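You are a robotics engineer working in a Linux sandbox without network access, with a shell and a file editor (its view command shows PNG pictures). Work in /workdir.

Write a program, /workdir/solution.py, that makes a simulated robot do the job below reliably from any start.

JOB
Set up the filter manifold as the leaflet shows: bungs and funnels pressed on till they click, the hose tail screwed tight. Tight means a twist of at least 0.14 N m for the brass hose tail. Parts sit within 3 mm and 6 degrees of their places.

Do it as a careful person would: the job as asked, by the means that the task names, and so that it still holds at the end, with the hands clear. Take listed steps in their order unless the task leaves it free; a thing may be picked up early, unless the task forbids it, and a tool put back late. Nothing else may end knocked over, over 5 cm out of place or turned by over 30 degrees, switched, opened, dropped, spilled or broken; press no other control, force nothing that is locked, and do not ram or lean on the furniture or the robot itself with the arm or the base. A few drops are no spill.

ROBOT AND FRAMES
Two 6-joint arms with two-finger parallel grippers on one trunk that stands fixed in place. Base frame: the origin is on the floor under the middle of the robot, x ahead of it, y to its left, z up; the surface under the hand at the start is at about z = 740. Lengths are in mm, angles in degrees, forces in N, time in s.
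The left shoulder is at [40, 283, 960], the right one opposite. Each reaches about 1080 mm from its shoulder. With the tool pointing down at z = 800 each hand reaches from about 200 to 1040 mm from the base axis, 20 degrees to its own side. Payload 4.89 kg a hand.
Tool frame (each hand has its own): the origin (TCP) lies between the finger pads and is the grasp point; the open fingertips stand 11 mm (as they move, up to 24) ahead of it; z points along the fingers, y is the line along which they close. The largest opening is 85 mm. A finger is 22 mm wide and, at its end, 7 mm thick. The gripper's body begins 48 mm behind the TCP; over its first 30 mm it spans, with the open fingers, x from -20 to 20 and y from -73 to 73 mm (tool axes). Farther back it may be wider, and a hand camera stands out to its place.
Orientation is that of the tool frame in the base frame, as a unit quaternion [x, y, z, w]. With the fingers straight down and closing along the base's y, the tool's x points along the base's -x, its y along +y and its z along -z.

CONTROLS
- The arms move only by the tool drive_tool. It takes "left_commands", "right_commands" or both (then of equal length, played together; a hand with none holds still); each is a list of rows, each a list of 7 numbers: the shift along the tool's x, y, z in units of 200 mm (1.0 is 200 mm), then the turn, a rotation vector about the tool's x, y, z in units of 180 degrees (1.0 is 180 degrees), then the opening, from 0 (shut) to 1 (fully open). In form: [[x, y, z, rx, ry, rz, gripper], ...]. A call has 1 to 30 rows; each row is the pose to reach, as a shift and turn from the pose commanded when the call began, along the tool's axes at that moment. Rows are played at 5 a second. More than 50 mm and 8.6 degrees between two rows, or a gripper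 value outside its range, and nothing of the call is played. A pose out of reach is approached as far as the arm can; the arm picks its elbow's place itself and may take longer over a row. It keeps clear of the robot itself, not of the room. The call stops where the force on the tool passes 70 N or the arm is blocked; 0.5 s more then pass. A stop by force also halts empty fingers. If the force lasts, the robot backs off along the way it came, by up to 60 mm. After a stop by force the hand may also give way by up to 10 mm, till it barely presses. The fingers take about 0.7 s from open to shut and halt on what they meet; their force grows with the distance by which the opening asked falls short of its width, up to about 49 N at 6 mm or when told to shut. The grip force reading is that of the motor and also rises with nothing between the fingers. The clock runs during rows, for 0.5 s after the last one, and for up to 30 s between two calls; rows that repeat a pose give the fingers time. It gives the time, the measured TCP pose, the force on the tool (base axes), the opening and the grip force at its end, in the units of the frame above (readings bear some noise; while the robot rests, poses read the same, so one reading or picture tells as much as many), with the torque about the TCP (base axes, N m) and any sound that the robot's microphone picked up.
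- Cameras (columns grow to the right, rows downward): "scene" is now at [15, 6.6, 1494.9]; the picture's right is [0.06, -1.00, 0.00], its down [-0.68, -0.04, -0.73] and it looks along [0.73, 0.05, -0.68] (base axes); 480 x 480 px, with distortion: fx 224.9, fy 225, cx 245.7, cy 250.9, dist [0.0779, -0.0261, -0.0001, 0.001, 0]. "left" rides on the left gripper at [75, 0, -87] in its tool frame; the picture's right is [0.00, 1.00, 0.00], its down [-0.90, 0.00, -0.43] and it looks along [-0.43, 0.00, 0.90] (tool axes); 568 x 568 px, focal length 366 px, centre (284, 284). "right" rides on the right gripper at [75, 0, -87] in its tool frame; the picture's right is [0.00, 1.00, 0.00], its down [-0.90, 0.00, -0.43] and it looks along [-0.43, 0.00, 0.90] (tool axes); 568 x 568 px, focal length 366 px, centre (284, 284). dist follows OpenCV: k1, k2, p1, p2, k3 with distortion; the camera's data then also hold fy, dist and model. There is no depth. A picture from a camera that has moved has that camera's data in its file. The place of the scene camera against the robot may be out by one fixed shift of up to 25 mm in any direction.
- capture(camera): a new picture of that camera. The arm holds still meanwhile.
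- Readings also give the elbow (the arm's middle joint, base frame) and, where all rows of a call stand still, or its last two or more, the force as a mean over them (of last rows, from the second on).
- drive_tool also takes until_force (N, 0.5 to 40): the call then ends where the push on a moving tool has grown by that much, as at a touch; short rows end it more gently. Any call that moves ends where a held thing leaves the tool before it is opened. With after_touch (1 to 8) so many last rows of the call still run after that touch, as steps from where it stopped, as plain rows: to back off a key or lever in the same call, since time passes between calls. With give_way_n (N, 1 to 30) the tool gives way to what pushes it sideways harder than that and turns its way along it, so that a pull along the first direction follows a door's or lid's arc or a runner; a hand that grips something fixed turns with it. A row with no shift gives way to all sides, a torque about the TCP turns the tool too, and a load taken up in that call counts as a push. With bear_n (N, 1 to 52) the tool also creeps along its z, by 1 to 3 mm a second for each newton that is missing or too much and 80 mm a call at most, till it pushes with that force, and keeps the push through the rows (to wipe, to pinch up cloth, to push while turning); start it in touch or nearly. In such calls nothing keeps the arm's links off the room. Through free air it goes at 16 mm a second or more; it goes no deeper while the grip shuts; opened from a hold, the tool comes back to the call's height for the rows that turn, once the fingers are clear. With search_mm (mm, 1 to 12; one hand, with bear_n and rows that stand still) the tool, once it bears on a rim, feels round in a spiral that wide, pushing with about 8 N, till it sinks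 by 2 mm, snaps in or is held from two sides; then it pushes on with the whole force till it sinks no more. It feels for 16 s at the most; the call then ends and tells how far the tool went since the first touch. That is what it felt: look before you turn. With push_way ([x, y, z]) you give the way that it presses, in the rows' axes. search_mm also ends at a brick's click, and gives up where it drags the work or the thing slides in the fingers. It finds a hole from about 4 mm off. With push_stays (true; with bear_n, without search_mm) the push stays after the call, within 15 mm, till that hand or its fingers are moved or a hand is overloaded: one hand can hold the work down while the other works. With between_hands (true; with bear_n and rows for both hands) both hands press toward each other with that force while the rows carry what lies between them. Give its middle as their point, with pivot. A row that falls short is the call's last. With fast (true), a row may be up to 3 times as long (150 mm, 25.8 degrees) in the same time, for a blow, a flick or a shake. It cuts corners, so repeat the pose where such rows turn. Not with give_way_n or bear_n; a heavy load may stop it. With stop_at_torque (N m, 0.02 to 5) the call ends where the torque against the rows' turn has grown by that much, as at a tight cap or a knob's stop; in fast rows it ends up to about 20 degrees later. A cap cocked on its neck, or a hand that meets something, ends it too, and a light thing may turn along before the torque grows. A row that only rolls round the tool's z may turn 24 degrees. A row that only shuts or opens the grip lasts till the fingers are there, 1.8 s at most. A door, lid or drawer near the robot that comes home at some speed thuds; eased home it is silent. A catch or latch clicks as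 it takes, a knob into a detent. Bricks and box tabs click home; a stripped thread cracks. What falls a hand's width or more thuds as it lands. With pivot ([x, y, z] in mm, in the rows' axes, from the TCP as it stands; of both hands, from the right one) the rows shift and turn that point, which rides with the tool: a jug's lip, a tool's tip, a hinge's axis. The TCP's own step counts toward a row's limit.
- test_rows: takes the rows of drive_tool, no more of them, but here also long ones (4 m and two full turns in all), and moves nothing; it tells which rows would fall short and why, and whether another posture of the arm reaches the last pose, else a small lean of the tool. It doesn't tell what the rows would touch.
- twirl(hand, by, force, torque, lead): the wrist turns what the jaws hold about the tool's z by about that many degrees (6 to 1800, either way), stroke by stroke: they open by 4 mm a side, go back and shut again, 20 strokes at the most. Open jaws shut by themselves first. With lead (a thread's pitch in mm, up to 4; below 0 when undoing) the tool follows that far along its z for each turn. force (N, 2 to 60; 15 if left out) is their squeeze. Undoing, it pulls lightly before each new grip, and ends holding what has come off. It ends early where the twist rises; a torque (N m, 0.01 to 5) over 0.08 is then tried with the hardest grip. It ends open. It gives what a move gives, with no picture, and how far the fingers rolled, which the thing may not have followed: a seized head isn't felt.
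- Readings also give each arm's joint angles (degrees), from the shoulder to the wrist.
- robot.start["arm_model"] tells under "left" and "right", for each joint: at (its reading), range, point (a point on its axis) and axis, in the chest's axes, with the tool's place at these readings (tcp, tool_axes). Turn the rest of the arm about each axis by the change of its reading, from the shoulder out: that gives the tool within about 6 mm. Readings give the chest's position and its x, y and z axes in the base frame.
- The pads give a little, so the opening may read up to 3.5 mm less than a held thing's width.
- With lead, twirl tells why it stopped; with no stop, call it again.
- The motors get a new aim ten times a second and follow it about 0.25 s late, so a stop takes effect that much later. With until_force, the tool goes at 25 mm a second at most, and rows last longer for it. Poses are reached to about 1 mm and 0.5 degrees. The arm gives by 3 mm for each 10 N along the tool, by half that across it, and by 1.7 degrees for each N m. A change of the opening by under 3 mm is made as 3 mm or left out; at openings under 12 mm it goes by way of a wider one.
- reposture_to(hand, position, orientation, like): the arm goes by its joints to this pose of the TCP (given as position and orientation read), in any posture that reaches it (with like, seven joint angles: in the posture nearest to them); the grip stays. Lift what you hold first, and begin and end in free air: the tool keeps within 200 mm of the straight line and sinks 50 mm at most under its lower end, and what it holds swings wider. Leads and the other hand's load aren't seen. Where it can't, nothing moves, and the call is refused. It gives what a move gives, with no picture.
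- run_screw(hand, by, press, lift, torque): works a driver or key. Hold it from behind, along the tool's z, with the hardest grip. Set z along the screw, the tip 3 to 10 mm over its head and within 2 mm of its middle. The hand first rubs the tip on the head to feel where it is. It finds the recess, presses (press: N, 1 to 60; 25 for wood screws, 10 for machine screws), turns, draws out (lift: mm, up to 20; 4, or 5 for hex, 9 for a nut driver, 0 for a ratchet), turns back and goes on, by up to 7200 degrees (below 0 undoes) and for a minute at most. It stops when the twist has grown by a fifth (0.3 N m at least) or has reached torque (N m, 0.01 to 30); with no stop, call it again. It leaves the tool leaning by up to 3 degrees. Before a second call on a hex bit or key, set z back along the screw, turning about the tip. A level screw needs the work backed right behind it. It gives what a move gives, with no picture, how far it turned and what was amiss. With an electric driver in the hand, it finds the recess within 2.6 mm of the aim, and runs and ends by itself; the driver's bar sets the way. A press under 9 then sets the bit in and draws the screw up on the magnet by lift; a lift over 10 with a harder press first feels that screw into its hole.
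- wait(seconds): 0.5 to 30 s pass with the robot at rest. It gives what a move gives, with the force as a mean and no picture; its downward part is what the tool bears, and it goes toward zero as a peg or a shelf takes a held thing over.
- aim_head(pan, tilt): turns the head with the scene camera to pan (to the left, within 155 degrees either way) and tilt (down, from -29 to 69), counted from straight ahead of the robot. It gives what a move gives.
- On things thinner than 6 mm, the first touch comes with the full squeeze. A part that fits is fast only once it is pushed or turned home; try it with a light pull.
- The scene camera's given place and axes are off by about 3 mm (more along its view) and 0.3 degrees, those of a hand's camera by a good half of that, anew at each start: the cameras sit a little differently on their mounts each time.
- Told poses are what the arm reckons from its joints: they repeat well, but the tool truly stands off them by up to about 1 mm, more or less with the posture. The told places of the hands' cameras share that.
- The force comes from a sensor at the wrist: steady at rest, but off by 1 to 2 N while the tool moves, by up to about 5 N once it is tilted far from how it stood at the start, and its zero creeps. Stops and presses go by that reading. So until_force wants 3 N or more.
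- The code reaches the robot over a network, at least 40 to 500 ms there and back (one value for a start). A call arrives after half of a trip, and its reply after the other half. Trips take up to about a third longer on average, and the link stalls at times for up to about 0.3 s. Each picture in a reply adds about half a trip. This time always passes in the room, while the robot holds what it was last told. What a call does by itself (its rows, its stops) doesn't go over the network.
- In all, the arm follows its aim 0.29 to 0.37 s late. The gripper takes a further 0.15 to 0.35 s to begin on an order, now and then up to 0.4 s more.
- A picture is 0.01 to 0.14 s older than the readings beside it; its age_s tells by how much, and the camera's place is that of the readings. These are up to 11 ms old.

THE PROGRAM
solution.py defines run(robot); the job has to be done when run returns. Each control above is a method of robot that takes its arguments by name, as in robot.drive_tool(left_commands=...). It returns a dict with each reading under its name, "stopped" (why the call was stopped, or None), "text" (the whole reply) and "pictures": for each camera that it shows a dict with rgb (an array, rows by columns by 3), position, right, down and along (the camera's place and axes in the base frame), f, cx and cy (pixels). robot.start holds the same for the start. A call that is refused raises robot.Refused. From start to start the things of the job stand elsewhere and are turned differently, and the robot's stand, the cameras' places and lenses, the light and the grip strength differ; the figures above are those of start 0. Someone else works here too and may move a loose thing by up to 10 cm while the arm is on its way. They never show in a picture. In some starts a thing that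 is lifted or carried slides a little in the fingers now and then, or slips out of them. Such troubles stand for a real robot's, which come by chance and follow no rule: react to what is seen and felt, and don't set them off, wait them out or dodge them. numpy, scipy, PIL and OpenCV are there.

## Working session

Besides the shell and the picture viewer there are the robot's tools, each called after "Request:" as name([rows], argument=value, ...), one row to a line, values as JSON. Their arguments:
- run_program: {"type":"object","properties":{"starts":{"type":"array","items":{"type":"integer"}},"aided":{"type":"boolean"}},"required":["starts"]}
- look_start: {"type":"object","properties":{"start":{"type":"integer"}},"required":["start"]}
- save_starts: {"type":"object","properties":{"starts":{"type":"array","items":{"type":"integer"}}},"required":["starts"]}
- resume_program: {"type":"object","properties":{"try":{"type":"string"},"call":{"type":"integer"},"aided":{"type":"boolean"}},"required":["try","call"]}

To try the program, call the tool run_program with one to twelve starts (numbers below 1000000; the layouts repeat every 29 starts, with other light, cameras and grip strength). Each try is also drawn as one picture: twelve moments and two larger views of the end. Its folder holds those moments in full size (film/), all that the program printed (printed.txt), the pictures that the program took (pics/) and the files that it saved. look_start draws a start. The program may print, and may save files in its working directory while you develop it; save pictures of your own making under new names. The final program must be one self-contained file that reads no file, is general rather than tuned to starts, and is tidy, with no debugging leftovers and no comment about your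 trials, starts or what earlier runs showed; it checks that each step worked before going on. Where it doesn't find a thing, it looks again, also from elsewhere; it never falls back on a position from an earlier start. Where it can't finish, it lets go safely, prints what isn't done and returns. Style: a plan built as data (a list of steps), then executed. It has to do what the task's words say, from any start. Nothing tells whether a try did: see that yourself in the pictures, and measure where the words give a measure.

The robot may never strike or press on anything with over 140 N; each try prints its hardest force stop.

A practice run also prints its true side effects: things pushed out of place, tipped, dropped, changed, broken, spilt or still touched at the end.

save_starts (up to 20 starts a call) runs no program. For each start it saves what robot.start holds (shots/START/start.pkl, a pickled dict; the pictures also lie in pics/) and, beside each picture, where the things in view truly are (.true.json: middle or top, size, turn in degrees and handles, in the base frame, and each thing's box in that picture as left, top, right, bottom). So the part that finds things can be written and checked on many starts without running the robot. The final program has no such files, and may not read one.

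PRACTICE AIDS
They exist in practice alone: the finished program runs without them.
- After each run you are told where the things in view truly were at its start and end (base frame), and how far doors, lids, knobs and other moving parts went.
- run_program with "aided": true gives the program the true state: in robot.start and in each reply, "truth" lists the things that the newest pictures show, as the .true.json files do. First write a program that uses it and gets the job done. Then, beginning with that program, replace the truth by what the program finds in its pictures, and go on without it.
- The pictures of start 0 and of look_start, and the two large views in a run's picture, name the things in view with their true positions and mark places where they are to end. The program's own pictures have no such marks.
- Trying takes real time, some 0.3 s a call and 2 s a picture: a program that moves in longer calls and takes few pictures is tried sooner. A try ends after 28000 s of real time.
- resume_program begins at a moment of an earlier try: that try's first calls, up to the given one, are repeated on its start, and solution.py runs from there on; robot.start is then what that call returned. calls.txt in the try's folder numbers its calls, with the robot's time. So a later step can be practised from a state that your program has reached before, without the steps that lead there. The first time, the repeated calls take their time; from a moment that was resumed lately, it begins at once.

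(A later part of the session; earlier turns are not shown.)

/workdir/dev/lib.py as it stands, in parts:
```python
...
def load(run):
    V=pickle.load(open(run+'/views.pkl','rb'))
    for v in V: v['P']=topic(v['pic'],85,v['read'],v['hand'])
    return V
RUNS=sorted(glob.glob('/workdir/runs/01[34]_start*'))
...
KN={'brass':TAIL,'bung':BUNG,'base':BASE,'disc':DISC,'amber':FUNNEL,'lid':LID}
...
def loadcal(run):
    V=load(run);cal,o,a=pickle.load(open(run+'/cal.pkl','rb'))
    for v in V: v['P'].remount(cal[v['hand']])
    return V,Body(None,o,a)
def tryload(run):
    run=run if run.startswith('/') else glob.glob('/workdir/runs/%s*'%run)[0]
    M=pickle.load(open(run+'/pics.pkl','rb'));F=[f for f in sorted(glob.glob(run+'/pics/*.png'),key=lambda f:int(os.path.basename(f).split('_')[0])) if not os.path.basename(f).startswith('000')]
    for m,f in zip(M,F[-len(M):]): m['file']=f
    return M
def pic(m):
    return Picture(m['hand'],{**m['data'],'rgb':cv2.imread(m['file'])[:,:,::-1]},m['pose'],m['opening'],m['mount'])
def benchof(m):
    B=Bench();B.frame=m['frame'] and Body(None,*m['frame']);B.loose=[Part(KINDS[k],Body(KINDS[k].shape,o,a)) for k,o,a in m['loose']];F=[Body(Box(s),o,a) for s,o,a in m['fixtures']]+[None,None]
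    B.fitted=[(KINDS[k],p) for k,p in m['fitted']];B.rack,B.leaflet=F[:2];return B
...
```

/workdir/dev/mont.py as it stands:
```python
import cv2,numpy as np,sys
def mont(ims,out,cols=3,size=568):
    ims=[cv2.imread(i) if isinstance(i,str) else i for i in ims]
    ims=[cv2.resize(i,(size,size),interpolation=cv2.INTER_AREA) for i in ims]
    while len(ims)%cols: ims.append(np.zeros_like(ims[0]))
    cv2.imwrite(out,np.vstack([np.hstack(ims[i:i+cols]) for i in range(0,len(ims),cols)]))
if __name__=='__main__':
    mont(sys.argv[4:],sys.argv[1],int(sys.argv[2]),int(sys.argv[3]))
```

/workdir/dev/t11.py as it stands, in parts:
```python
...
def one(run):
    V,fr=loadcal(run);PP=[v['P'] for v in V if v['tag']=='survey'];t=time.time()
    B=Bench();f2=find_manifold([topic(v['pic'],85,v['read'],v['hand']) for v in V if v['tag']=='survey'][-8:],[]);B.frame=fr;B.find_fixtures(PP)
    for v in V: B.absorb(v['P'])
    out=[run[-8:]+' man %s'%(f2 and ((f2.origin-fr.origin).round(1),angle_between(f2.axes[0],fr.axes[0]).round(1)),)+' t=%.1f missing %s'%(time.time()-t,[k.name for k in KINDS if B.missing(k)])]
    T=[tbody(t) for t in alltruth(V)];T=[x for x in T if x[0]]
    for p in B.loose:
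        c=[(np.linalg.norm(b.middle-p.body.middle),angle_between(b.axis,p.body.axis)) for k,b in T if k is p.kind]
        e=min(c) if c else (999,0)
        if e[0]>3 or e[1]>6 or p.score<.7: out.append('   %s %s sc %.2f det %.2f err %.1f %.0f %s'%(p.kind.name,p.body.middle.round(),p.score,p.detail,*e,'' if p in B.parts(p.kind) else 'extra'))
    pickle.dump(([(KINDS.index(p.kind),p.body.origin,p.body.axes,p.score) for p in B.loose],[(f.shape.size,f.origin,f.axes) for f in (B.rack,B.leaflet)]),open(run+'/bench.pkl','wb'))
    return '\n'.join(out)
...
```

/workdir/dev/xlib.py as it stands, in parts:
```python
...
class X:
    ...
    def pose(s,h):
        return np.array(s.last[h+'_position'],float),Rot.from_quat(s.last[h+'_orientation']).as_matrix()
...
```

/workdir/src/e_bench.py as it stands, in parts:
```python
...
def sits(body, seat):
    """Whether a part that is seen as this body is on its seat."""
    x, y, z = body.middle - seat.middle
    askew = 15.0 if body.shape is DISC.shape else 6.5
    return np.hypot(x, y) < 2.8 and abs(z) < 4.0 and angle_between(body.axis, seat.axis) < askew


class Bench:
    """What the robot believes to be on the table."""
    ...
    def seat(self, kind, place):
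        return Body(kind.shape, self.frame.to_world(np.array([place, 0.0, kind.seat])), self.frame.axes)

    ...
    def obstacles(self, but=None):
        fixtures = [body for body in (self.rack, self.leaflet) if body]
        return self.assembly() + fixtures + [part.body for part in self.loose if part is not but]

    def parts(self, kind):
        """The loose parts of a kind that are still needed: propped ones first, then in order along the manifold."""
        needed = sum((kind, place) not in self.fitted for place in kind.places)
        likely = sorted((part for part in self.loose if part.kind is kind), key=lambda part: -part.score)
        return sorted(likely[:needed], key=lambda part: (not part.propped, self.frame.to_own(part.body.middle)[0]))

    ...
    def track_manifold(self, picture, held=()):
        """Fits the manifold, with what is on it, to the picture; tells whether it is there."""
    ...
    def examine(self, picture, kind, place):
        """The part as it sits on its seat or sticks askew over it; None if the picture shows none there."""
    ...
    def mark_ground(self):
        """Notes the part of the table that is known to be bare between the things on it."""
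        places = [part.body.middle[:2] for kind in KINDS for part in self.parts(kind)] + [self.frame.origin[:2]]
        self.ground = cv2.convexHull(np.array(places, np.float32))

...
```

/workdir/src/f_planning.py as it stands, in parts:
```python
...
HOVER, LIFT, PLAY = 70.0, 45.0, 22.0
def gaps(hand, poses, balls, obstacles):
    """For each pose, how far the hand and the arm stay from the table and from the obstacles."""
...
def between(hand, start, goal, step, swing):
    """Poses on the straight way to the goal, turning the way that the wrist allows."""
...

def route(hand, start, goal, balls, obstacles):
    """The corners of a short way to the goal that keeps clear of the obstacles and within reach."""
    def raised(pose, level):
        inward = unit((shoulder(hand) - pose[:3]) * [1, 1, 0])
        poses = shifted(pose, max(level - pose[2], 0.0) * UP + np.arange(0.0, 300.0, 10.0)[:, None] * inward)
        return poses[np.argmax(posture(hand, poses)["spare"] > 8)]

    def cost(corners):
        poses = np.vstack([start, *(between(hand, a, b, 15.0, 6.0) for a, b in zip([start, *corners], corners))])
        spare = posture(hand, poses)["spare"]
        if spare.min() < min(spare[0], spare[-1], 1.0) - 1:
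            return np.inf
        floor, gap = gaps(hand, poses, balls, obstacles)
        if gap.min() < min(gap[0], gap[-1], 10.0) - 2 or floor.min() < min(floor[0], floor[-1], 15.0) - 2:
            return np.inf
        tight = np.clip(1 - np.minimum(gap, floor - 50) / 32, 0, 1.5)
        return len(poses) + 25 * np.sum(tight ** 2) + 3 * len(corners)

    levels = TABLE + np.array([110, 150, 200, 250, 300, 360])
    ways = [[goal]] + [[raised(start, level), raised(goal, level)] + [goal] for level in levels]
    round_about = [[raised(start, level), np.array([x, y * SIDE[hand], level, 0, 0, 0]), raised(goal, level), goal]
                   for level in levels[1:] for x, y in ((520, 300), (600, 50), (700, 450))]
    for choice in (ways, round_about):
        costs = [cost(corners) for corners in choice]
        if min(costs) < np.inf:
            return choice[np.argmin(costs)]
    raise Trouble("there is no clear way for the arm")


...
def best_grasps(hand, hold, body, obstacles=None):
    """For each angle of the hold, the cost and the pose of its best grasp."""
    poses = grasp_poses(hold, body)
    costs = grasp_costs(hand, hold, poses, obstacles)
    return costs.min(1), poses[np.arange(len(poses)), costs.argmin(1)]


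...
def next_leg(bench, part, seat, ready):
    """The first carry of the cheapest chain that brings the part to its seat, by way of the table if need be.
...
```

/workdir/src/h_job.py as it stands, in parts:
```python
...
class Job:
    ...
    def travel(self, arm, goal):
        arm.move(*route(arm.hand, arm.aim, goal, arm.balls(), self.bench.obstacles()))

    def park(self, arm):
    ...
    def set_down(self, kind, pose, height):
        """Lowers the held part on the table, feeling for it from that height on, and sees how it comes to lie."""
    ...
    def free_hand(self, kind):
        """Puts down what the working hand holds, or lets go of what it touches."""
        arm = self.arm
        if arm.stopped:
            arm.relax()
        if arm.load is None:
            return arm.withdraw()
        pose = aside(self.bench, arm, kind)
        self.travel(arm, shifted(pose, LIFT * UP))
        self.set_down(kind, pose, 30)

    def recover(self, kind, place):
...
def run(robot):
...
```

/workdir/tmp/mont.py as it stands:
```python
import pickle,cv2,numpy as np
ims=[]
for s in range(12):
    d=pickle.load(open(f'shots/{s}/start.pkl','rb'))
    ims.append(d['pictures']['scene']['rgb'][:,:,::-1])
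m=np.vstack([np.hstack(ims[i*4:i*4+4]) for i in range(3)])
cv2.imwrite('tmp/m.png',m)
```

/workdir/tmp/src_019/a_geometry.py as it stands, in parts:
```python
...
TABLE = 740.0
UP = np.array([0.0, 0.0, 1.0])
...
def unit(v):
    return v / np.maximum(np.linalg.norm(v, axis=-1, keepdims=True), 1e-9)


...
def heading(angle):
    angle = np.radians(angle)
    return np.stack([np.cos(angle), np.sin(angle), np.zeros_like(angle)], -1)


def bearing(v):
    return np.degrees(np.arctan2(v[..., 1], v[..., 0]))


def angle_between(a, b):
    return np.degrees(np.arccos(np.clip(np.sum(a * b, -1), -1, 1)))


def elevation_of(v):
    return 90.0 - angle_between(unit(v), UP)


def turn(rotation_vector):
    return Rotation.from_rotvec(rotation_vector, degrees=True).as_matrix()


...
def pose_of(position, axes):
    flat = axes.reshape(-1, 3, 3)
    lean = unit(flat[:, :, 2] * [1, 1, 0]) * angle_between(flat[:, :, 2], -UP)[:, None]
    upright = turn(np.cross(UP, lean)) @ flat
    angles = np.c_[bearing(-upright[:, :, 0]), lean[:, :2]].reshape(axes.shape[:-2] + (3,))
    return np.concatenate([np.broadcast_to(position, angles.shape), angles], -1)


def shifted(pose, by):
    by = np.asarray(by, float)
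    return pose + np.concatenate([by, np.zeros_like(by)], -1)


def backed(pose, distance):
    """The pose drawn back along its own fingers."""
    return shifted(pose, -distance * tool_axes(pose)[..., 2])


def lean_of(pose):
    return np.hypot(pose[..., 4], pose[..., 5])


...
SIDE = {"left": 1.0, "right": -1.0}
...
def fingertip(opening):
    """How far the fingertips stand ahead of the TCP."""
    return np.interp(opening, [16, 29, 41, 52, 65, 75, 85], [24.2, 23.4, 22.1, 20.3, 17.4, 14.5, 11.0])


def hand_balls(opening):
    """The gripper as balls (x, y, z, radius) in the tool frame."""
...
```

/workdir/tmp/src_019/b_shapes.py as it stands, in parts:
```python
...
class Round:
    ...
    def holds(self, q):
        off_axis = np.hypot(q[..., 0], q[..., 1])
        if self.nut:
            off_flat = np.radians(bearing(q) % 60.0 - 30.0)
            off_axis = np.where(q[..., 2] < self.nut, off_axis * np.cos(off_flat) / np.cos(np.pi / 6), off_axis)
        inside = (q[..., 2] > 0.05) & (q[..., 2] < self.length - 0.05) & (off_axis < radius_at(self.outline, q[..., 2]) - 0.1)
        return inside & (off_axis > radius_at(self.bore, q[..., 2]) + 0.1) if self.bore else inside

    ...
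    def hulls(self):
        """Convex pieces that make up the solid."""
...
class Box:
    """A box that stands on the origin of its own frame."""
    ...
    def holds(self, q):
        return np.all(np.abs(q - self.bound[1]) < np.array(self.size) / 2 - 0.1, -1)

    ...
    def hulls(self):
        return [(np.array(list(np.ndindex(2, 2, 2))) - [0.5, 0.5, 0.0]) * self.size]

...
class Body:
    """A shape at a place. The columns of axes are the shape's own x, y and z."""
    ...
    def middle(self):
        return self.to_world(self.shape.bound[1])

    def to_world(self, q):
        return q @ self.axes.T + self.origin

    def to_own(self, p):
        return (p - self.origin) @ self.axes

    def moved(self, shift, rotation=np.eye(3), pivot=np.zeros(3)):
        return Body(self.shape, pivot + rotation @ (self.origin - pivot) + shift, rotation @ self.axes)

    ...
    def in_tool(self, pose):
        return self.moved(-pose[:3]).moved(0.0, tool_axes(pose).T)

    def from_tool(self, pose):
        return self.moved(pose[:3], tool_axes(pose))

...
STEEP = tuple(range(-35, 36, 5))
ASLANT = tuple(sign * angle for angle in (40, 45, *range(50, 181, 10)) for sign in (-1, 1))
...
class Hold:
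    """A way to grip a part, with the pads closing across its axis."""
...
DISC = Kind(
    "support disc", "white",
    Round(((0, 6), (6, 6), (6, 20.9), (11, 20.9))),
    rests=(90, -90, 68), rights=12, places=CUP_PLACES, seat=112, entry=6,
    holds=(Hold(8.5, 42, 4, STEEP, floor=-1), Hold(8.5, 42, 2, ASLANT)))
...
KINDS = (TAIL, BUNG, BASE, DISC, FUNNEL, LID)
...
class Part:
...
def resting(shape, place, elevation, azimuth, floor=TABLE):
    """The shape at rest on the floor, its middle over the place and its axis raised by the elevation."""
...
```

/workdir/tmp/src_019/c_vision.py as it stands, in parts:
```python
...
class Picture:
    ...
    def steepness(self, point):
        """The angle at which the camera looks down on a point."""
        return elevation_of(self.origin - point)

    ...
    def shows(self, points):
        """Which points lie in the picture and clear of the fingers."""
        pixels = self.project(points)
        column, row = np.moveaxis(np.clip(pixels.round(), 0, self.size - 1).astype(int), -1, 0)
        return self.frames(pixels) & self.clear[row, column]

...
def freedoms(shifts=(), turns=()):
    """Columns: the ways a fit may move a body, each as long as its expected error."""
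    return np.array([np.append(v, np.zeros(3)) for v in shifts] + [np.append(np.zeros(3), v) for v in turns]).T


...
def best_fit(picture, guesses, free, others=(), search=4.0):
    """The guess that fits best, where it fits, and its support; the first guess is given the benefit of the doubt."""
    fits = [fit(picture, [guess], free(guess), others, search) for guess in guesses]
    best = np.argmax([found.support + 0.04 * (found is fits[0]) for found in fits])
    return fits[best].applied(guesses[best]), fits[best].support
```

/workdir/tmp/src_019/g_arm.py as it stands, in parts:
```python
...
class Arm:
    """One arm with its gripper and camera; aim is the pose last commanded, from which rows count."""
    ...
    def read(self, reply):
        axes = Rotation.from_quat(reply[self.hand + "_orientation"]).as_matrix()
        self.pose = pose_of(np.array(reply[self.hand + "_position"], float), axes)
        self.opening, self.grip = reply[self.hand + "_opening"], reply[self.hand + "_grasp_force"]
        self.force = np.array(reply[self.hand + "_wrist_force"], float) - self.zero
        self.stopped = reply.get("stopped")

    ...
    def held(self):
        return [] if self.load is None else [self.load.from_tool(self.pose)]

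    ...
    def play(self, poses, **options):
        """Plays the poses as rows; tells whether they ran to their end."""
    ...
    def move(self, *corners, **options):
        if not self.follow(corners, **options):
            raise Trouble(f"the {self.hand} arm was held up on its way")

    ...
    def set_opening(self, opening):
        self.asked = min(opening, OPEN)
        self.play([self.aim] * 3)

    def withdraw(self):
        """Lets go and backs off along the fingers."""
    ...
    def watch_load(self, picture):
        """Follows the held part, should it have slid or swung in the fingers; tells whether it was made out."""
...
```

View /workdir/tmp/m.png

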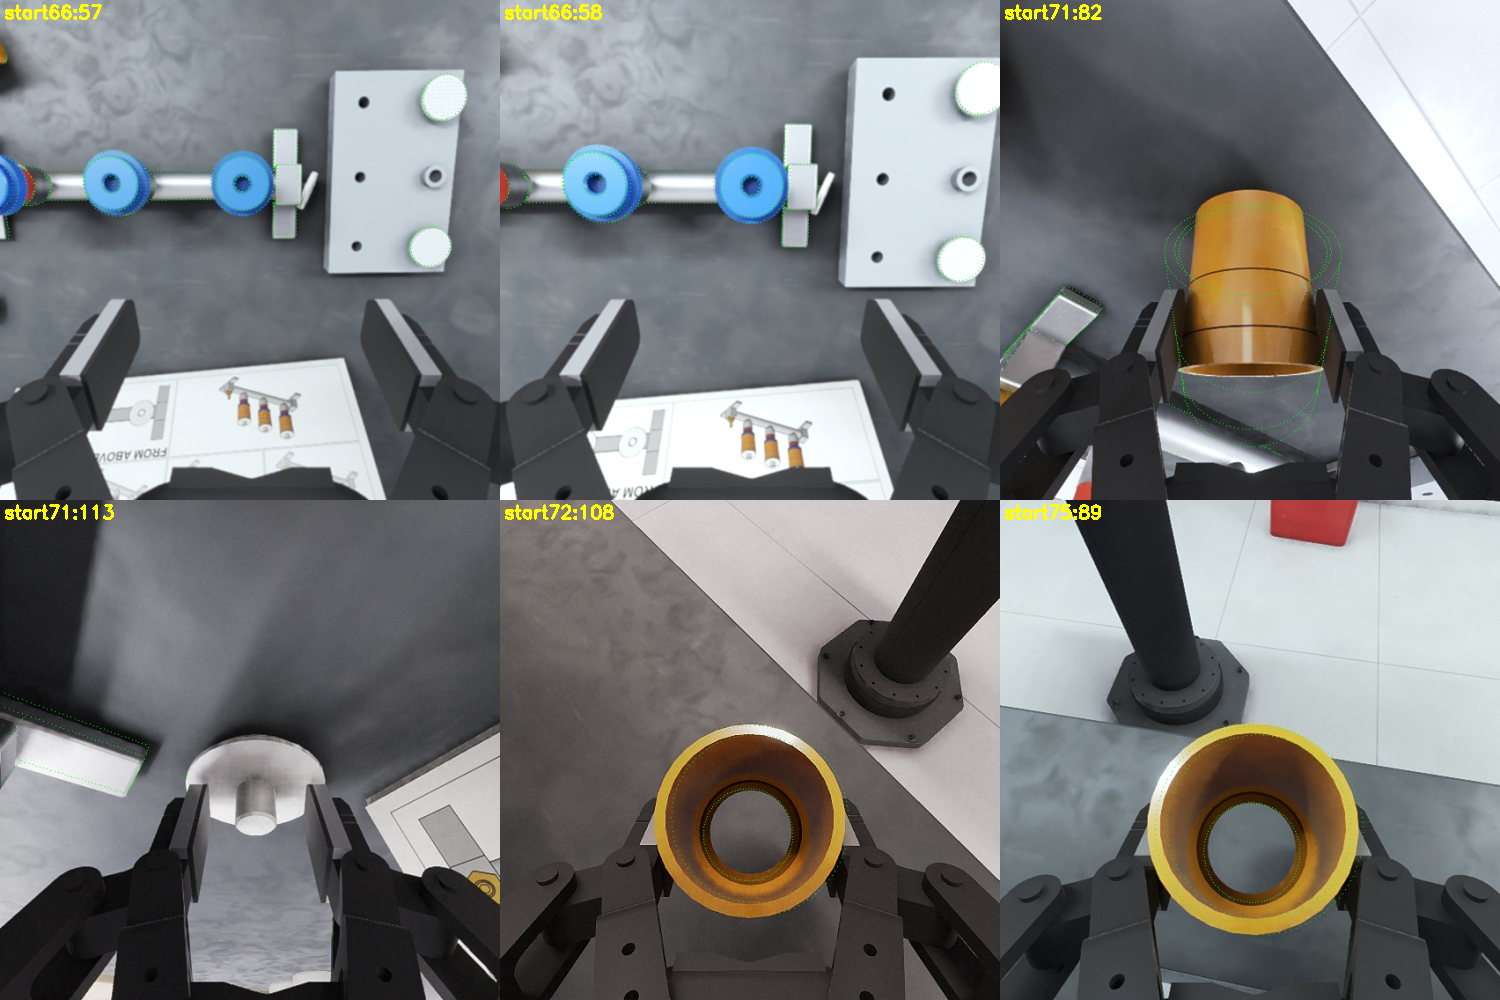

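```bash
cd /workdir && cat > dev/ed.py <<'E'
def sub(f,a,b):
    f='/workdir/src/'+[x for x in __import__('os').listdir('/workdir/src') if x.startswith(f)][0]
    s=open(f).read();assert s.count(a)==1,(f,a,s.count(a));open(f,'w').write(s.replace(a,b))
E
cd dev && python3 - <<'E'
from ed import sub
sub('b','''        hidden = np.zeros(len(points), bool)
''','''        steps = np.minimum(steps, np.linalg.norm(eye - points[close], axis=-1, keepdims=True))
        hidden = np.zeros(len(points), bool)
''')
E
cat > t26.py <<'E'
from lib import *
import lib,multiprocessing as mp
# watch_load on all logged carries
class A: pass
def one(run):
    M=tryload(run);out=[]
    for i,m in enumerate(M):
        if m['who'].startswith(('stage','insert')) and m['load']:
            P=pic(m);a=A();a.pose=m['pose'];a.load=Body(KINDS[m['load'][0]].shape,*m['load'][1:]);a.held=lambda:[a.load.from_tool(a.pose)];a.hold=Hold(m['hold'],0,0,())
            k=KINDS[m['load'][0]];b0=a.held()[0];S=[]
            def bf(*x,**kw):
                r=BF(*x,**kw);S.append(r);return r
            lib.best_fit=bf;t=time.time();ok=Arm.watch_load(a,P);t=time.time()-t;b=a.held()[0];s=max(r[1] for r in S)
            T=[x for x in m['truth'] if [1 for n,v in KN.items() if n in x['name'] and v is k]]
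            T=min(T,key=lambda x:np.linalg.norm(x['centre']-b.middle)) if T else None
            e=(b.middle-T['centre']) if T and np.linalg.norm(b.middle-T['centre'])<50 else np.zeros(3)
            te=abs(min(angle_between(b.axis,UP),angle_between(b.axis,-UP))-T['tilt']) if T and e.any() else 0
            out.append((run[-2:],i,k.name,round(s,2),ok,(b.middle-b0.middle).round(1),round(angle_between(b.axis,b0.axis),1),e.round(1),round(te,1),t))
    return out
BF=best_fit
if __name__=='__main__':
    with mp.Pool(2) as P: R=sum(P.map(one,sorted(sum((glob.glob('/workdir/runs/%s*'%a) for a in sys.argv[1:]),[]))),[])
    for k in KINDS:
        L=[r for r in R if r[2]==k.name];print(k.name,len(L),'sup mean %.3f min %.2f'%(np.mean([r[3] for r in L]),min(r[3] for r in L)),'changed',sum(r[6]>0 for r in L),'t %.2f'%np.mean([r[9] for r in L]),'tilt err %.2f'%np.mean([r[8] for r in L]))
    for r in R:
        if r[3]<.42 or r[6]>4 or np.abs(r[5]).max()>2.5 or r[8]>3: print(*r[:9])
E
time python3 t26.py 020
```

```text
hose tail 30 sup mean 0.640 min 0.41 changed 11 t 0.32 tilt err 0.00
bung 36 sup mean 0.535 min 0.42 changed 1 t 0.35 tilt err 0.49
filter base 36 sup mean 0.676 min 0.62 changed 5 t 0.64 tilt err 0.48
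support disc 35 sup mean 0.679 min 0.57 changed 1 t 0.15 tilt err 0.36
funnel 69 sup mean 0.649 min 0.18 changed 18 t 0.59 tilt err 1.40
lid 30 sup mean 0.559 min 0.47 changed 1 t 0.33 tilt err 0.38
64 30 hose tail 0.41 True [0. 0. 0.] 0.0 [0. 0. 0.] 0
67 65 filter base 0.7 True [ 0.9 -0.3 -3.4] 0.6 [-0.3 -0.8  0.6] 0.4
67 121 lid 0.63 True [-0.3  0.3 -6.7] 1.0 [-0.3 -1.  -0. ] 1.2
71 82 funnel 0.18 False [0. 0. 0.] 0.0 [-6.8 -4.7 25.9] 61.7
72 108 funnel 0.28 False [0. 0. 0.] 0.0 [ 1.   0.3 -0.1] 2.4
73 90 funnel 0.57 True [-0.9  0.1  4.9] 5.6 [0.6 2.7 0.8] 1.7
75 78 funnel 0.42 True [-0.2 -0.7 -2.3] 5.3 [-0.2 -1.7 -2.6] 4.7
75 89 funnel 0.25 False [0. 0. 0.] 0.0 [ 0.8 -0.5 -0. ] 1.4
76 116 funnel 0.41 True [0. 0. 0.] 0.0 [-0.5  0.4 -0.4] 0.6
77 135 funnel 0.49 True [ 0.1 -0.5  3.5] 1.2 [ 0.  -1.7 -2.4] 0.7
real	0m54.888s
user	1m48.897s
sys	0m0.166s
```

```bash
cd /workdir/dev && python3 - <<'E'
from ed import sub
sub('c','''    """The best step of a grid over the two ways of moving that show most."""
    ways = np.linalg.svd(rates, full_matrices=False)[2][:2]
    ticks = np.arange(-reach, reach + 0.1, 1.5)
    grid = np.stack(np.meshgrid(ticks, ticks), -1).reshape(-1, 2)
    steps = grid[np.linalg.norm(grid, axis=1) < reach + 0.1] / np.maximum(np.abs(rates @ ways.T).max(0), 1e-6) @ ways
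    offsets = np.arange(-2 * reach, 2 * reach + 0.6, 0.5)
    worth = (sure[..., None] * np.exp(-0.5 * ((places[..., None] - offsets) / 1.3) ** 2)).max(1)
    cells = np.clip(np.rint(2 * (rates @ steps.T + 2 * reach)).astype(int), 0, len(offsets) - 1)
    return steps[np.argmax(np.take_along_axis(worth, cells, 1).mean(0) - 0.01 * np.sum(steps ** 2, 1))]
''','''    """The best step found by a search that narrows down on the best ones of a cloud of steps."""
    offsets = np.arange(-2 * reach, 2 * reach + 0.6, 0.5)
    misses = places[..., None] - offsets
    ways = np.linalg.svd(rates, full_matrices=False)[2]
    pixels = np.maximum(np.abs(rates @ ways.T).max(0), 1e-6)
    dice, steps = np.random.default_rng(0), np.zeros((1, len(ways)))
    for spread, width, count in ((0.6 * reach, 2.5, 700), (3.0, 1.8, 30), (1.5, 1.3, 20)):
        cloud = dice.normal(size=(count, 1, len(ways))) * np.minimum(spread / pixels, spread / reach * 2) @ ways
        steps = np.vstack([steps, *(steps + cloud)])
        worth = (sure[..., None] * np.exp(-0.5 * (misses / width) ** 2)).max(1)
        cells = np.clip(np.rint(2 * (rates @ steps.T + 2 * reach)).astype(int), 0, len(offsets) - 1)
        steps = steps[np.argsort(0.01 * np.sum(steps ** 2, 1) - np.take_along_axis(worth, cells, 1).mean(0))[:12]]
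    return steps[0]
''')
sub('g','''        guesses = [body.moved(slide * down, turn(swing * y), pivot)
                   for slide in (0, 7) for swing in (0, -13, 13, -26, 26, -40, 40)]
        free = freedoms([4 * down, 2 * np.cross(y, down), 0.4 * y], [4 * y, x, z])
        seen, support = best_fit(picture, guesses, lambda guess: free, (), 6.0)
''','''        free = freedoms([4 * down, 2 * np.cross(y, down), 0.8 * y], [4 * y, x, z])
        for slides, most in (((0, 7), 26), ((0, 6, 12), 91)):
            guesses = [body.moved(slide * down, turn(swing * y), pivot)
                       for slide in slides for swing in sorted(range(-most, most + 1, 13), key=abs)]
            seen, support = best_fit(picture, guesses, lambda guess: free, (), 6.0)
            if support > 0.4:
                break
''')
E
time python3 t26.py 020
```

```text
hose tail 30 sup mean 0.646 min 0.41 changed 11 t 0.37 tilt err 0.00
bung 36 sup mean 0.534 min 0.41 changed 1 t 0.38 tilt err 0.49
filter base 36 sup mean 0.678 min 0.62 changed 5 t 0.64 tilt err 0.48
support disc 35 sup mean 0.682 min 0.59 changed 5 t 0.15 tilt err 0.65
funnel 69 sup mean 0.684 min 0.57 changed 22 t 0.68 tilt err 0.46
lid 30 sup mean 0.560 min 0.47 changed 2 t 0.37 tilt err 0.38
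64 30 hose tail 0.41 True [0. 0. 0.] 0.0 [0. 0. 0.] 0
66 94 support disc 0.59 True [ 0.5  0.2 -2.2] 7.2 [ 0.5 -1.  -2.6] 7.1
67 65 filter base 0.7 True [ 0.9 -0.3 -3.4] 0.6 [-0.3 -0.8  0.6] 0.4
67 121 lid 0.64 True [-0.3  0.4 -6.6] 1.0 [-0.3 -1.  -0. ] 1.2
71 82 funnel 0.64 True [  6.4   5.6 -25.3] 61.4 [-0.4  0.9  0.5] 0.3
73 54 bung 0.41 True [0. 0. 0.] 0.0 [-0.1  2.7 -0.2] 0.3
73 90 funnel 0.57 True [-0.9  0.2  4.9] 5.5 [0.7 2.8 0.8] 1.8
77 135 funnel 0.77 True [-0.9 -0.8  6.4] 0.5 [-1.  -2.   0.6] 0.5
real	0m59.348s
user	1m57.176s
sys	0m0.780s
```

```bash
cd /workdir/dev && python3 - <<'E'
from ed import sub
sub('b','''    nut: float = 0.0      # hexagonal up to this height, with corners on the x axis
''','''    nut: float = 0.0      # hexagonal up to this height, with corners on the x axis
    plain: bool = False   # so white all over that only its silhouette shows
''')
sub('b','''                found.append((radius * out + height * UP, np.cross(UP, out)))
''','''                points = radius * out + height * UP
                shown = ~(self.plain & self.holds(points + 2 * unit(points - eye)))
                found.append((points[shown], np.cross(UP, out[shown])))
''')
sub('b','''(6, 20.9), (11, 20.9))),''','''(6, 20.9), (11, 20.9)), plain=True),''')
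E
python3 t26.py 020 019 | grep -i disc; cat > t27.py <<'E'
from lib import *
import multiprocessing as mp
def one(run):
    M=tryload(run);out=[];seen=set()
    for i,m in enumerate(M):
        if m['who'].startswith(('check','view<review')) and m['fitted'] and m['fitted'][-1][0]==3:
            key=tuple((m['pose'][:3]/15).round())
            if key in seen: continue
            seen.add(key)
            P=pic(m);B=benchof(m);k,place=B.fitted[-1];seat=B.seat(k,place)
            if not P.shows(seat.middle[None])[0] or P.steepness(seat.middle)<45: continue
            B.track_manifold(P);b=B.examine(P,k,place);seat=B.seat(k,place)
            out.append((np.r_[b.middle-seat.middle,angle_between(b.axis,UP)] if b else np.full(4,99)))
    return out
with mp.Pool(2) as P: A=np.array(sum(P.map(one,sorted(glob.glob('/workdir/runs/020*')+glob.glob('/workdir/runs/019*'))),[]))
print(len(A),A.min(0),A.max(0),A.mean(0),np.sort(A[:,3])[-8:])
E
python3 t27.py
```

```text
support disc 63 sup mean 0.751 min 0.64 changed 10 t 0.14 tilt err 0.46
31 67 support disc 0.74 True [ 1.1 -0.7 -3.1] 0.4 [-0.7 -0.6 -1.9] 0.7
39 72 support disc 0.76 True [ 2.1 -0.3 -0.3] 5.5 [ 3.1 -1.3 -2.3] 0.9
102 [-1.25 -0.72 -0.59  0.07] [0.69 0.88 1.73 1.86] [-0.25  0.06  0.47  0.54] [1.08 1.26 1.26 1.3  1.35 1.37 1.81 1.86]
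```

```bash
cd /workdir/dev && python3 - <<'E'
from ed import sub
sub('e','''    askew = 15.0 if body.shape is DISC.shape else 6.5
    return np.hypot(x, y) < 2.8 and abs(z) < 4.0 and angle_between(body.axis, seat.axis) < askew
''','''    return np.hypot(x, y) < 2.8 and abs(z) < 4.0 and angle_between(body.axis, seat.axis) < 6.0
''')
sub('f','''def route(hand, start, goal, balls, obstacles):
    """The corners of a short way to the goal that keeps clear of the obstacles and within reach."""
''','''def route(hand, start, goal, balls, obstacles, ground=None):
    """The corners of a short way to the goal that keeps clear of the obstacles and within reach.

    With ground, the outline of the table that is known to be safe, a load is carried low and over that.
    """
''')
sub('f','''        tight = np.clip(1 - np.minimum(gap, floor - 50) / 32, 0, 1.5)
        return len(poses) + 25 * np.sum(tight ** 2) + 3 * len(corners)

    levels = TABLE + np.array([110, 150, 200, 250, 300, 360])
    ways = [[goal]] + [[raised(start, level), raised(goal, level)] + [goal] for level in levels]
''','''        if ground is None:
            risk = 25 * np.clip(1 - np.minimum(gap, floor - 50) / 32, 0, 1.5) ** 2
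        else:
            inside = np.array([cv2.pointPolygonTest(ground, pose[:2].tolist(), True) for pose in poses])
            fall = np.clip((floor - LIFT) / 30, 0, 4) + np.clip(1 - inside / 50, 0, 6)
            risk = 25 * np.clip(1 - np.minimum(gap, floor) / 25, 0, 1.5) ** 2 + fall
        return len(poses) + risk.sum() + 3 * len(corners)

    levels = TABLE + np.array([110, 150, 200, 250, 300, 360])
    ways = [[goal]] + [[raised(start, level), raised(goal, level), goal] for level in levels]
    if ground is not None:
        for distance, azimuth, rise in product((100, 170), range(0, 360, 30), (0, 35)):
            low = raised(start, start[2] + rise)
            foot = shifted(goal, distance * heading(azimuth) + (low[2] - goal[2]) * UP)
            ways.append([low] * bool(rise) + [foot] + [raised(foot, goal[2])] * int(goal[2] > foot[2] + 40) + [goal])
''')
sub('h','''        arm.move(*route(arm.hand, arm.aim, goal, arm.balls(), self.bench.obstacles()))
''','''        ground = self.bench.ground if arm.load else None
        arm.move(*route(arm.hand, arm.aim, goal, arm.balls(), self.bench.obstacles(), ground))
''')
sub('h','''        self.travel(arm, shifted(pose, LIFT * UP))
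        self.set_down(kind, pose, 30)
''','''        self.travel(arm, shifted(pose, HOVER * UP))
        self.set_down(kind, pose, LIFT + 5)
''')
sub('g','''        self.play([self.aim] * 3)

    def withdraw''','''        if not self.play([self.aim] * 3):
            self.play([self.aim] * 3)

    def withdraw''')
E
cat > t13.py <<'E'
from lib import *
import multiprocessing as mp
def bench(run):
    cal,o,a=pickle.load(open(run+'/cal.pkl','rb'));L,F=pickle.load(open(run+'/bench.pkl','rb'))
    B=Bench();B.frame=Body(None,o,a);B.loose=[Part(KINDS[k],Body(KINDS[k].shape,o,a),s) for k,o,a,s in L];B.rack,B.leaflet=[Body(Box(s),o,a) for s,o,a in F];B.mark_ground();return B
def one(run):
    B=bench(run);out=[];t=time.time();cur={h:np.array([380,640*SIDE[h],1080,0,0,0.]) for h in SIDE};ST=[]
    for kind in KINDS:
        for place in kind.places:
            s=kind.name[:2].upper()+':'
            try:
                for n in range(6):
                    part=B.parts(kind)[0];leg=next_leg(B,part,B.seat(kind,place),'right');h=leg.hand
                    s+='%s%d/%d '%(h[0],lean_of(leg.pick),lean_of(leg.put))
                    route(h,cur[h],backed(leg.pick,70),hand_balls(leg.hold.width+22),B.obstacles())
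                    B.loose.remove(part);load=part.body.in_tool(leg.pick);pts=load.to_world(np.vstack(load.shape.hulls())[::3])
                    balls=np.vstack([hand_balls(leg.hold.width),np.c_[pts,np.ones(len(pts))]]);a=shifted(leg.pick,45*UP);row=[leg.final]
                    for g in (None,B.ground):
                        t0=time.time();r=route(h,a,shifted(leg.put,(kind.entry+22 if leg.final else 45)*UP),balls,B.obstacles(),g);t0=time.time()-t0
                        ps=np.vstack([between(h,p,q,32,7.5) for p,q in zip([a,*r],r)]);fl,gp=gaps(h,ps,balls,B.obstacles())
                        row+=[len(ps),(fl>80).sum(),gp[:-1].min() if len(gp)>1 else 40,len(r),t0]
                    ST.append(row)
                    cur[h]=backed(leg.put,70)
                    if leg.final: break
                    e=elevation_of(leg.goal.axis);s+='(%.0f) '%e if e<89 else '';B.loose.append(Part(kind,leg.goal if min(abs(e-r) for r in kind.rests)<1 else resting(kind.shape,leg.goal.origin,90,0)))
            except Exception as e: s+='!!'+repr(e)+str(part.body.middle.round());B.loose=[p for p in B.loose if p is not part]
            B.fitted.append((kind,place));out.append(s)
    return run[-8:]+' %.0fs '%(time.time()-t)+''.join(out),ST
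if __name__=='__main__':
  ST=[]
  with mp.Pool(2) as P:
    for o,st in P.imap(one,RUNS):
        ST+=st
        if '!!' in o or len(sys.argv)>1: print(o,flush=True)
  ST=np.array(ST,float)
  for f in (0,1): S=ST[ST[:,0]==f];print('final',f,len(S),'rows,high rows,gap,corners,t old/new',S[:,1:].mean(0),'gap pct',np.percentile(S[:,8],[0,5,25]))
E
time python3 t13.py
```

```text
final 0 77 rows,high rows,gap,corners,t old/new [19.77 16.77 38.1   3.    0.03 15.73  2.42 32.4   1.66  0.21] gap pct [13.39 18.16 25.15]
final 1 256 rows,high rows,gap,corners,t old/new [14.88 14.   36.87  3.    0.03 12.78  6.16 18.79  2.45  0.22] gap pct [ 8.08 12.72 16.18]
real	1m58.478s
user	3m53.746s
sys	0m0.583s
```

```bash
cd /workdir/dev && python3 - <<'E'
from ed import sub
sub('f','''risk = 25 * np.clip(1 - np.minimum(gap, floor) / 25, 0, 1.5) ** 2 + fall''','''risk = 100 * np.clip(1 - np.minimum(gap, floor) / 30, 0, 1.5) ** 2 + fall''')
E
time python3 t13.py
```

```text
final 0 77 rows,high rows,gap,corners,t old/new [19.77 16.77 38.1   3.    0.03 15.87  2.62 34.65  1.75  0.21] gap pct [20.55 23.87 28.4 ]
final 1 256 rows,high rows,gap,corners,t old/new [14.88 14.   36.87  3.    0.03 13.76  7.48 23.36  2.94  0.23] gap pct [ 8.08 16.61 21.  ]
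real	2m3.718s
user	4m3.955s
sys	0m0.462s
```

```bash
cd /workdir/dev && python3 - <<'E'
from ed import sub
sub('b','''    shut: float = 0.0         # the opening asked for while it is held
''','''    shut: float = 0.0         # the opening asked for while it is held
    corner: float = 0.0       # how far that point lies from the middle of the pads, toward their lower corners
''')
sub('b','''Hold(8.5, 42, 2, ASLANT)))''','''Hold(8.5, 42, 2, ASLANT), Hold(6.2, 42, 2.5, (-130, 130), corner=8.5)))''')
sub('b','''rests=(90, -90, 68), rights=12,''','''rests=(90, -90, 68), rights=11,''')
sub('b','''rests=(90, -52), rights=40,''','''rests=(90, -90, -52), rights=40,''')
sub('f','''    return pose_of(body.to_world(hold.height * UP) - (fingertip(hold.width) - bite)[..., None] * axes[..., 2], axes)
''','''    back = (fingertip(hold.width) - bite)[..., None] * axes[..., 2]
    beside = hold.corner * np.sign(slant)[..., None] * axes[..., 0]
    return pose_of(body.to_world(hold.height * UP) - back - beside, axes)
''')
sub('f','''    lying = {kind.rights, *(e for e in kind.rests if abs(e) < 45)} - {90}
''','''    lying = {kind.rights, *kind.rests} - {90, -90}
''')
E
cat > t28.py <<'E'
from lib import *
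from t13 import bench
import multiprocessing as mp
def one(run):
    B=bench(run);rng=np.random.default_rng(int(run[-2:]));out=[]
    for kind in KINDS:
        for e in kind.rests:
            if e==90 or (len(sys.argv)>1 and kind.name.split()[-1] not in sys.argv[1:]): continue
            place=kind.places[rng.integers(len(kind.places))];seat=B.seat(kind,place)
            for _ in range(200):
                b=resting(kind.shape,seat.origin+rng.normal(size=3)*110,e,rng.uniform(0,360));pts=b.to_world(np.vstack(b.shape.hulls()))
                if min(o.shape.distance(o.to_own(pts)).min() for o in B.obstacles())>1 and cv2.pointPolygonTest(B.ground,b.middle[:2].tolist(),True)>-20: break
            room=min(o.shape.distance(o.to_own(pts)).min() for o in B.obstacles())
            part=Part(kind,b);s='';t=time.time()
            for n in range(6):
                B.loose.append(part);leg=next_leg(B,part,seat,'right');B.loose.remove(part)
                if not leg: s+='NONE';break
                s+='%d:%d/%d '%(kind.holds.index(leg.hold),lean_of(leg.pick),lean_of(leg.put))
                if leg.final: break
                g=elevation_of(leg.goal.axis);s+='(%.0f) '%g
                part=Part(kind,leg.goal if min(abs(g-r) for r in kind.rests)<1 else resting(kind.shape,leg.goal.origin,68 if kind is DISC else 90,bearing(leg.goal.axis)))
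            out.append((kind.name,e,s+' r%.0f %.0fs'%(room,time.time()-t)))
        for p in kind.places: B.loose.remove(B.parts(kind)[0]);B.fitted.append((kind,p))
    return out
if __name__=='__main__':
    with mp.Pool(2) as P: R=sum(P.map(one,RUNS[:10]),[])
    for key in sorted({r[:2] for r in R}): print(key,[r[2] for r in R if r[:2]==key])
E
time python3 t28.py
```

```text
('bung', -90) ['NONE r18 1s', 'NONE r34 1s', 'NONE r2 1s', 'NONE r7 1s', 'NONE r29 1s', 'NONE r46 1s', 'NONE r6 1s', 'NONE r13 0s', 'NONE r2 1s', 'NONE r10 1s']
('bung', 0) ['NONE r8 1s', '1:45/45 (90) 0:0/0  r30 3s', '1:0/19 (20) 0:50/20  r20 2s', '1:10/13 (20) 0:45/25  r18 2s', '1:14/10 (20) 0:50/19  r31 1s', 'NONE r15 0s', '1:9/10 (20) 0:42/30  r33 4s', '1:45/45 (90) 0:4/4  r8 2s', '1:9/20 (20) 0:50/20  r34 3s', '1:41/50 (90) 0:0/0  r10 1s']
('bung', 20) ['1:18/0 (20) 0:50/20  r11 1s', '0:45/25  r25 0s', '1:22/20 (20) 0:45/25  r14 3s', 'NONE r4 0s', '0:40/30  r53 0s', 'NONE r6 1s', '1:13/13 (20) 0:46/25  r8 2s', '0:46/25  r70 0s', '0:45/25  r56 0s', 'NONE r13 0s']
('filter base', -90) ['NONE r29 0s', 'NONE r51 0s', 'NONE r33 0s', 'NONE r3 0s', 'NONE r7 1s', 'NONE r16 0s', 'NONE r4 0s', 'NONE r83 0s', 'NONE r10 0s', 'NONE r26 0s']
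('filter base', 0) ['NONE r19 0s', '1:19/14 (34) 0:40/15  r78 2s', 'NONE r3 0s', 'NONE r17 0s', '1:27/14 (34) 0:40/15  r6 1s', '1:0/34 (34) 0:40/15  r22 1s', '1:27/20 (0) 1:19/14 (34) 0:41/15  r38 4s', '1:20/14 (34) 0:40/14  r42 1s', '1:22/44 (34) 0:40/15  r21 1s', '1:41/5 (34) 0:36/20  r49 1s']
('filter base', 34) ['1:22/13 (34) 0:41/15  r3 1s', '0:41/15  r14 0s', '0:37/20  r46 0s', '1:9/3 (34) 0:41/15  r27 2s', '0:40/15  r43 0s', 'NONE r1 0s', 'NONE r8 0s', '0:40/15  r72 0s', '0:40/15  r67 0s', '0:37/20  r9 0s']
('funnel', -90) ['2:50/41 (2) 1:43/45 (90) 0:15/15  r18 2s', 'NONE r9 1s', 'NONE r14 4s', '1:0/0 (90) 0:0/0  r3 1s', '1:0/0 (90) 0:0/0  r24 1s', '1:40/52 (2) 1:38/49 (90) 0:0/0  r12 4s', 'NONE r3 1s', '1:0/0 (90) 0:4/4  r27 3s', '1:0/0 (90) 0:4/4  r51 1s', '2:40/51 (2) 1:43/45 (90) 0:0/0  r5 2s']
('funnel', 1.7) ['NONE r5 1s', 'NONE r2 1s', 'NONE r10 1s', '1:38/50 (90) 0:0/0  r76 1s', '1:39/50 (90) 0:0/0  r13 1s', '2:42/50 (90) 0:0/0  r30 1s', '1:20/1 (2) 1:48/39 (90) 0:0/0  r34 2s', '1:43/45 (90) 0:4/4  r81 1s', '2:32/11 (2) 1:43/45 (90) 0:0/0  r7 4s', '1:29/45 (75) 0:0/0  r25 1s']
('hose tail', -12) ['1:2/10 (0) 1:39/50 (90) 0:0/0  r24 3s', 'NONE r14 1s', 'NONE r21 1s', '2:31/48 (68) 1:4/4 (90) 0:0/0  r57 2s', '2:31/48 (68) 0:0/0  r29 2s', '2:32/48 (68) 0:0/0  r31 2s', 'NONE r41 1s', 'NONE r15 1s', 'NONE r1 1s', '1:1/10 (0) 1:40/50 (90) 0:0/0  r26 3s']
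('hose tail', 0) ['NONE r13 1s', 'NONE r9 1s', '1:19/48 (68) 0:0/0  r8 3s', '1:19/48 (68) 0:0/0  r47 1s', '1:45/45 (90) 0:0/0  r58 1s', '1:40/49 (90) 0:0/0  r54 1s', 'NONE r3 1s', '1:14/9 (0) 1:40/49 (90) 0:0/0  r17 2s', '1:22/48 (68) 0:0/0  r14 1s', 'NONE r8 1s']
('lid', -90) ['1:20/18 (-52) 1:42/49 (40) 0:4/5  r5 16s', '1:20/18 (-52) 1:42/49 (40) 0:0/0  r75 28s', '1:20/18 (-52) 1:42/50 (40) 0:4/4  r66 26s', '1:20/18 (-52) 1:42/50 (40) 0:0/0  r40 17s', '1:9/28 (-52) 1:42/50 (40) 0:0/0  r9 26s', '1:20/18 (-52) 1:42/50 (40) 0:9/9  r90 22s', '1:30/9 (-52) 1:42/50 (40) 0:0/0  r8 13s', '1:20/18 (-52) 1:42/49 (40) 0:9/9  r25 16s', '1:19/18 (-52) 1:42/49 (40) 0:0/0  r87 19s', '1:20/18 (-52) 1:42/49 (40) 0:0/0  r60 15s']
('lid', -52) ['NONE r35 0s', '1:42/50 (40) 0:4/4  r38 14s', '1:2/2 (-52) 1:42/50 (40) 0:4/4  r104 26s', '1:42/50 (40) 0:0/0  r69 5s', '1:45/50 (40) 0:0/0  r13 13s', '1:42/49 (40) 0:0/0  r135 11s', 'NONE r37 0s', '1:42/50 (40) 0:9/9  r44 8s', '1:45/49 (40) 0:9/9  r29 10s', '1:42/49 (40) 0:4/4  r41 8s']
('support disc', -90) ['2:50/50 (11) 0:17/4  r135 1s', 'NONE r3 1s', '2:50/50 (11) 0:12/9  r42 1s', 'NONE r9 1s', 'NONE r5 1s', '2:50/50 (11) 0:17/4  r17 2s', '2:50/50 (11) 0:16/4  r63 1s', '2:49/50 (11) 0:6/15  r33 1s', '2:50/50 (11) 0:17/4  r33 2s', '2:50/50 (11) 0:17/4  r68 1s']
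('support disc', 68) ['NONE r32 0s', '0:17/4  r30 0s', 'NONE r19 1s', 'NONE r32 1s', '0:9/15  r9 0s', '0:17/4  r46 0s', '0:8/25  r45 0s', 'NONE r3 1s', '0:12/9  r45 0s', 'NONE r36 0s']
real	4m9.035s
user	7m5.236s
sys	0m0.223s
```

```bash
cd /workdir/dev && cat > t29.py <<'E'
from lib import *
import lib
from dataclasses import replace
from t13 import bench
import multiprocessing as mp
def one(run):
    B=bench(run);rng=np.random.default_rng(int(run[-2:]));out=[]
    for kind in KINDS:
      for rep in range(2):
        for e in kind.rests:
            place=kind.places[rng.integers(len(kind.places))];seat=B.seat(kind,place)
            for _ in range(200):
                b=resting(kind.shape,seat.origin+rng.normal(size=3)*90,e,rng.uniform(0,360));pts=b.to_world(np.vstack(b.shape.hulls()))
                if min(o.shape.distance(o.to_own(pts)).min() for o in B.obstacles())>0 and cv2.pointPolygonTest(B.ground,b.middle[:2].tolist(),True)>-20: break
            O=B.obstacles();row=[]
            def anyok(H,play): 
                lib.PLAY=play;return any(best_grasps(h,hold,b,O)[0].min()<np.inf for h in SIDE for hold in H)
            H=kind.holds;ALL=tuple(sorted(set(STEEP+ASLANT)))
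            T=[replace(h,bite=3,corner=c,floor=-np.inf,angles=ALL) for h in H[-1:] for c in (-7,0,7)]
            row=[anyok(H,22),anyok(H,9),anyok(T,22),anyok(list(H)+T,9)];lib.PLAY=22
            out.append((kind.name,e,row))
      for p in kind.places: B.loose.remove(B.parts(kind)[0]);B.fitted.append((kind,p))
    return out
if __name__=='__main__':
    with mp.Pool(2) as P: R=sum(P.map(one,RUNS),[])
    for key in sorted({r[:2] for r in R}): print(key,np.mean([r[2] for r in R if r[:2]==key],0))
    print(np.mean([r[2] for r in R],0))
E
time python3 t29.py
```

```text
('bung', -90) [0.   0.   0.88 0.94]
('bung', 0) [0.88 0.88 0.91 0.94]
('bung', 20) [0.66 0.78 0.84 0.88]
('bung', 90) [1. 1. 1. 1.]
('filter base', -90) [0.   0.   0.97 1.  ]
('filter base', 0) [0.78 0.81 0.97 0.97]
('filter base', 34) [0.91 0.97 1.   1.  ]
('filter base', 90) [1. 1. 1. 1.]
('funnel', -90) [0.84 0.84 0.88 0.88]
('funnel', 1.7) [0.91 0.91 0.94 0.94]
('funnel', 90) [0.91 0.91 0.91 0.94]
('hose tail', -12) [0.53 0.62 0.62 0.69]
('hose tail', 0) [0.81 0.84 0.94 0.94]
('hose tail', 90) [0.97 1.   1.   1.  ]
('lid', -90) [0.94 0.94 0.97 0.97]
('lid', -52) [0.84 0.84 0.84 0.84]
('lid', 90) [0.88 0.88 0.78 0.88]
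('support disc', -90) [0.41 0.41 0.   0.41]
('support disc', 68) [0.53 0.53 0.53 0.59]
('support disc', 90) [0.44 0.44 0.44 0.44]
[0.71 0.73 0.82 0.86]
real	3m17.132s
user	6m15.478s
sys	0m11.084s
```

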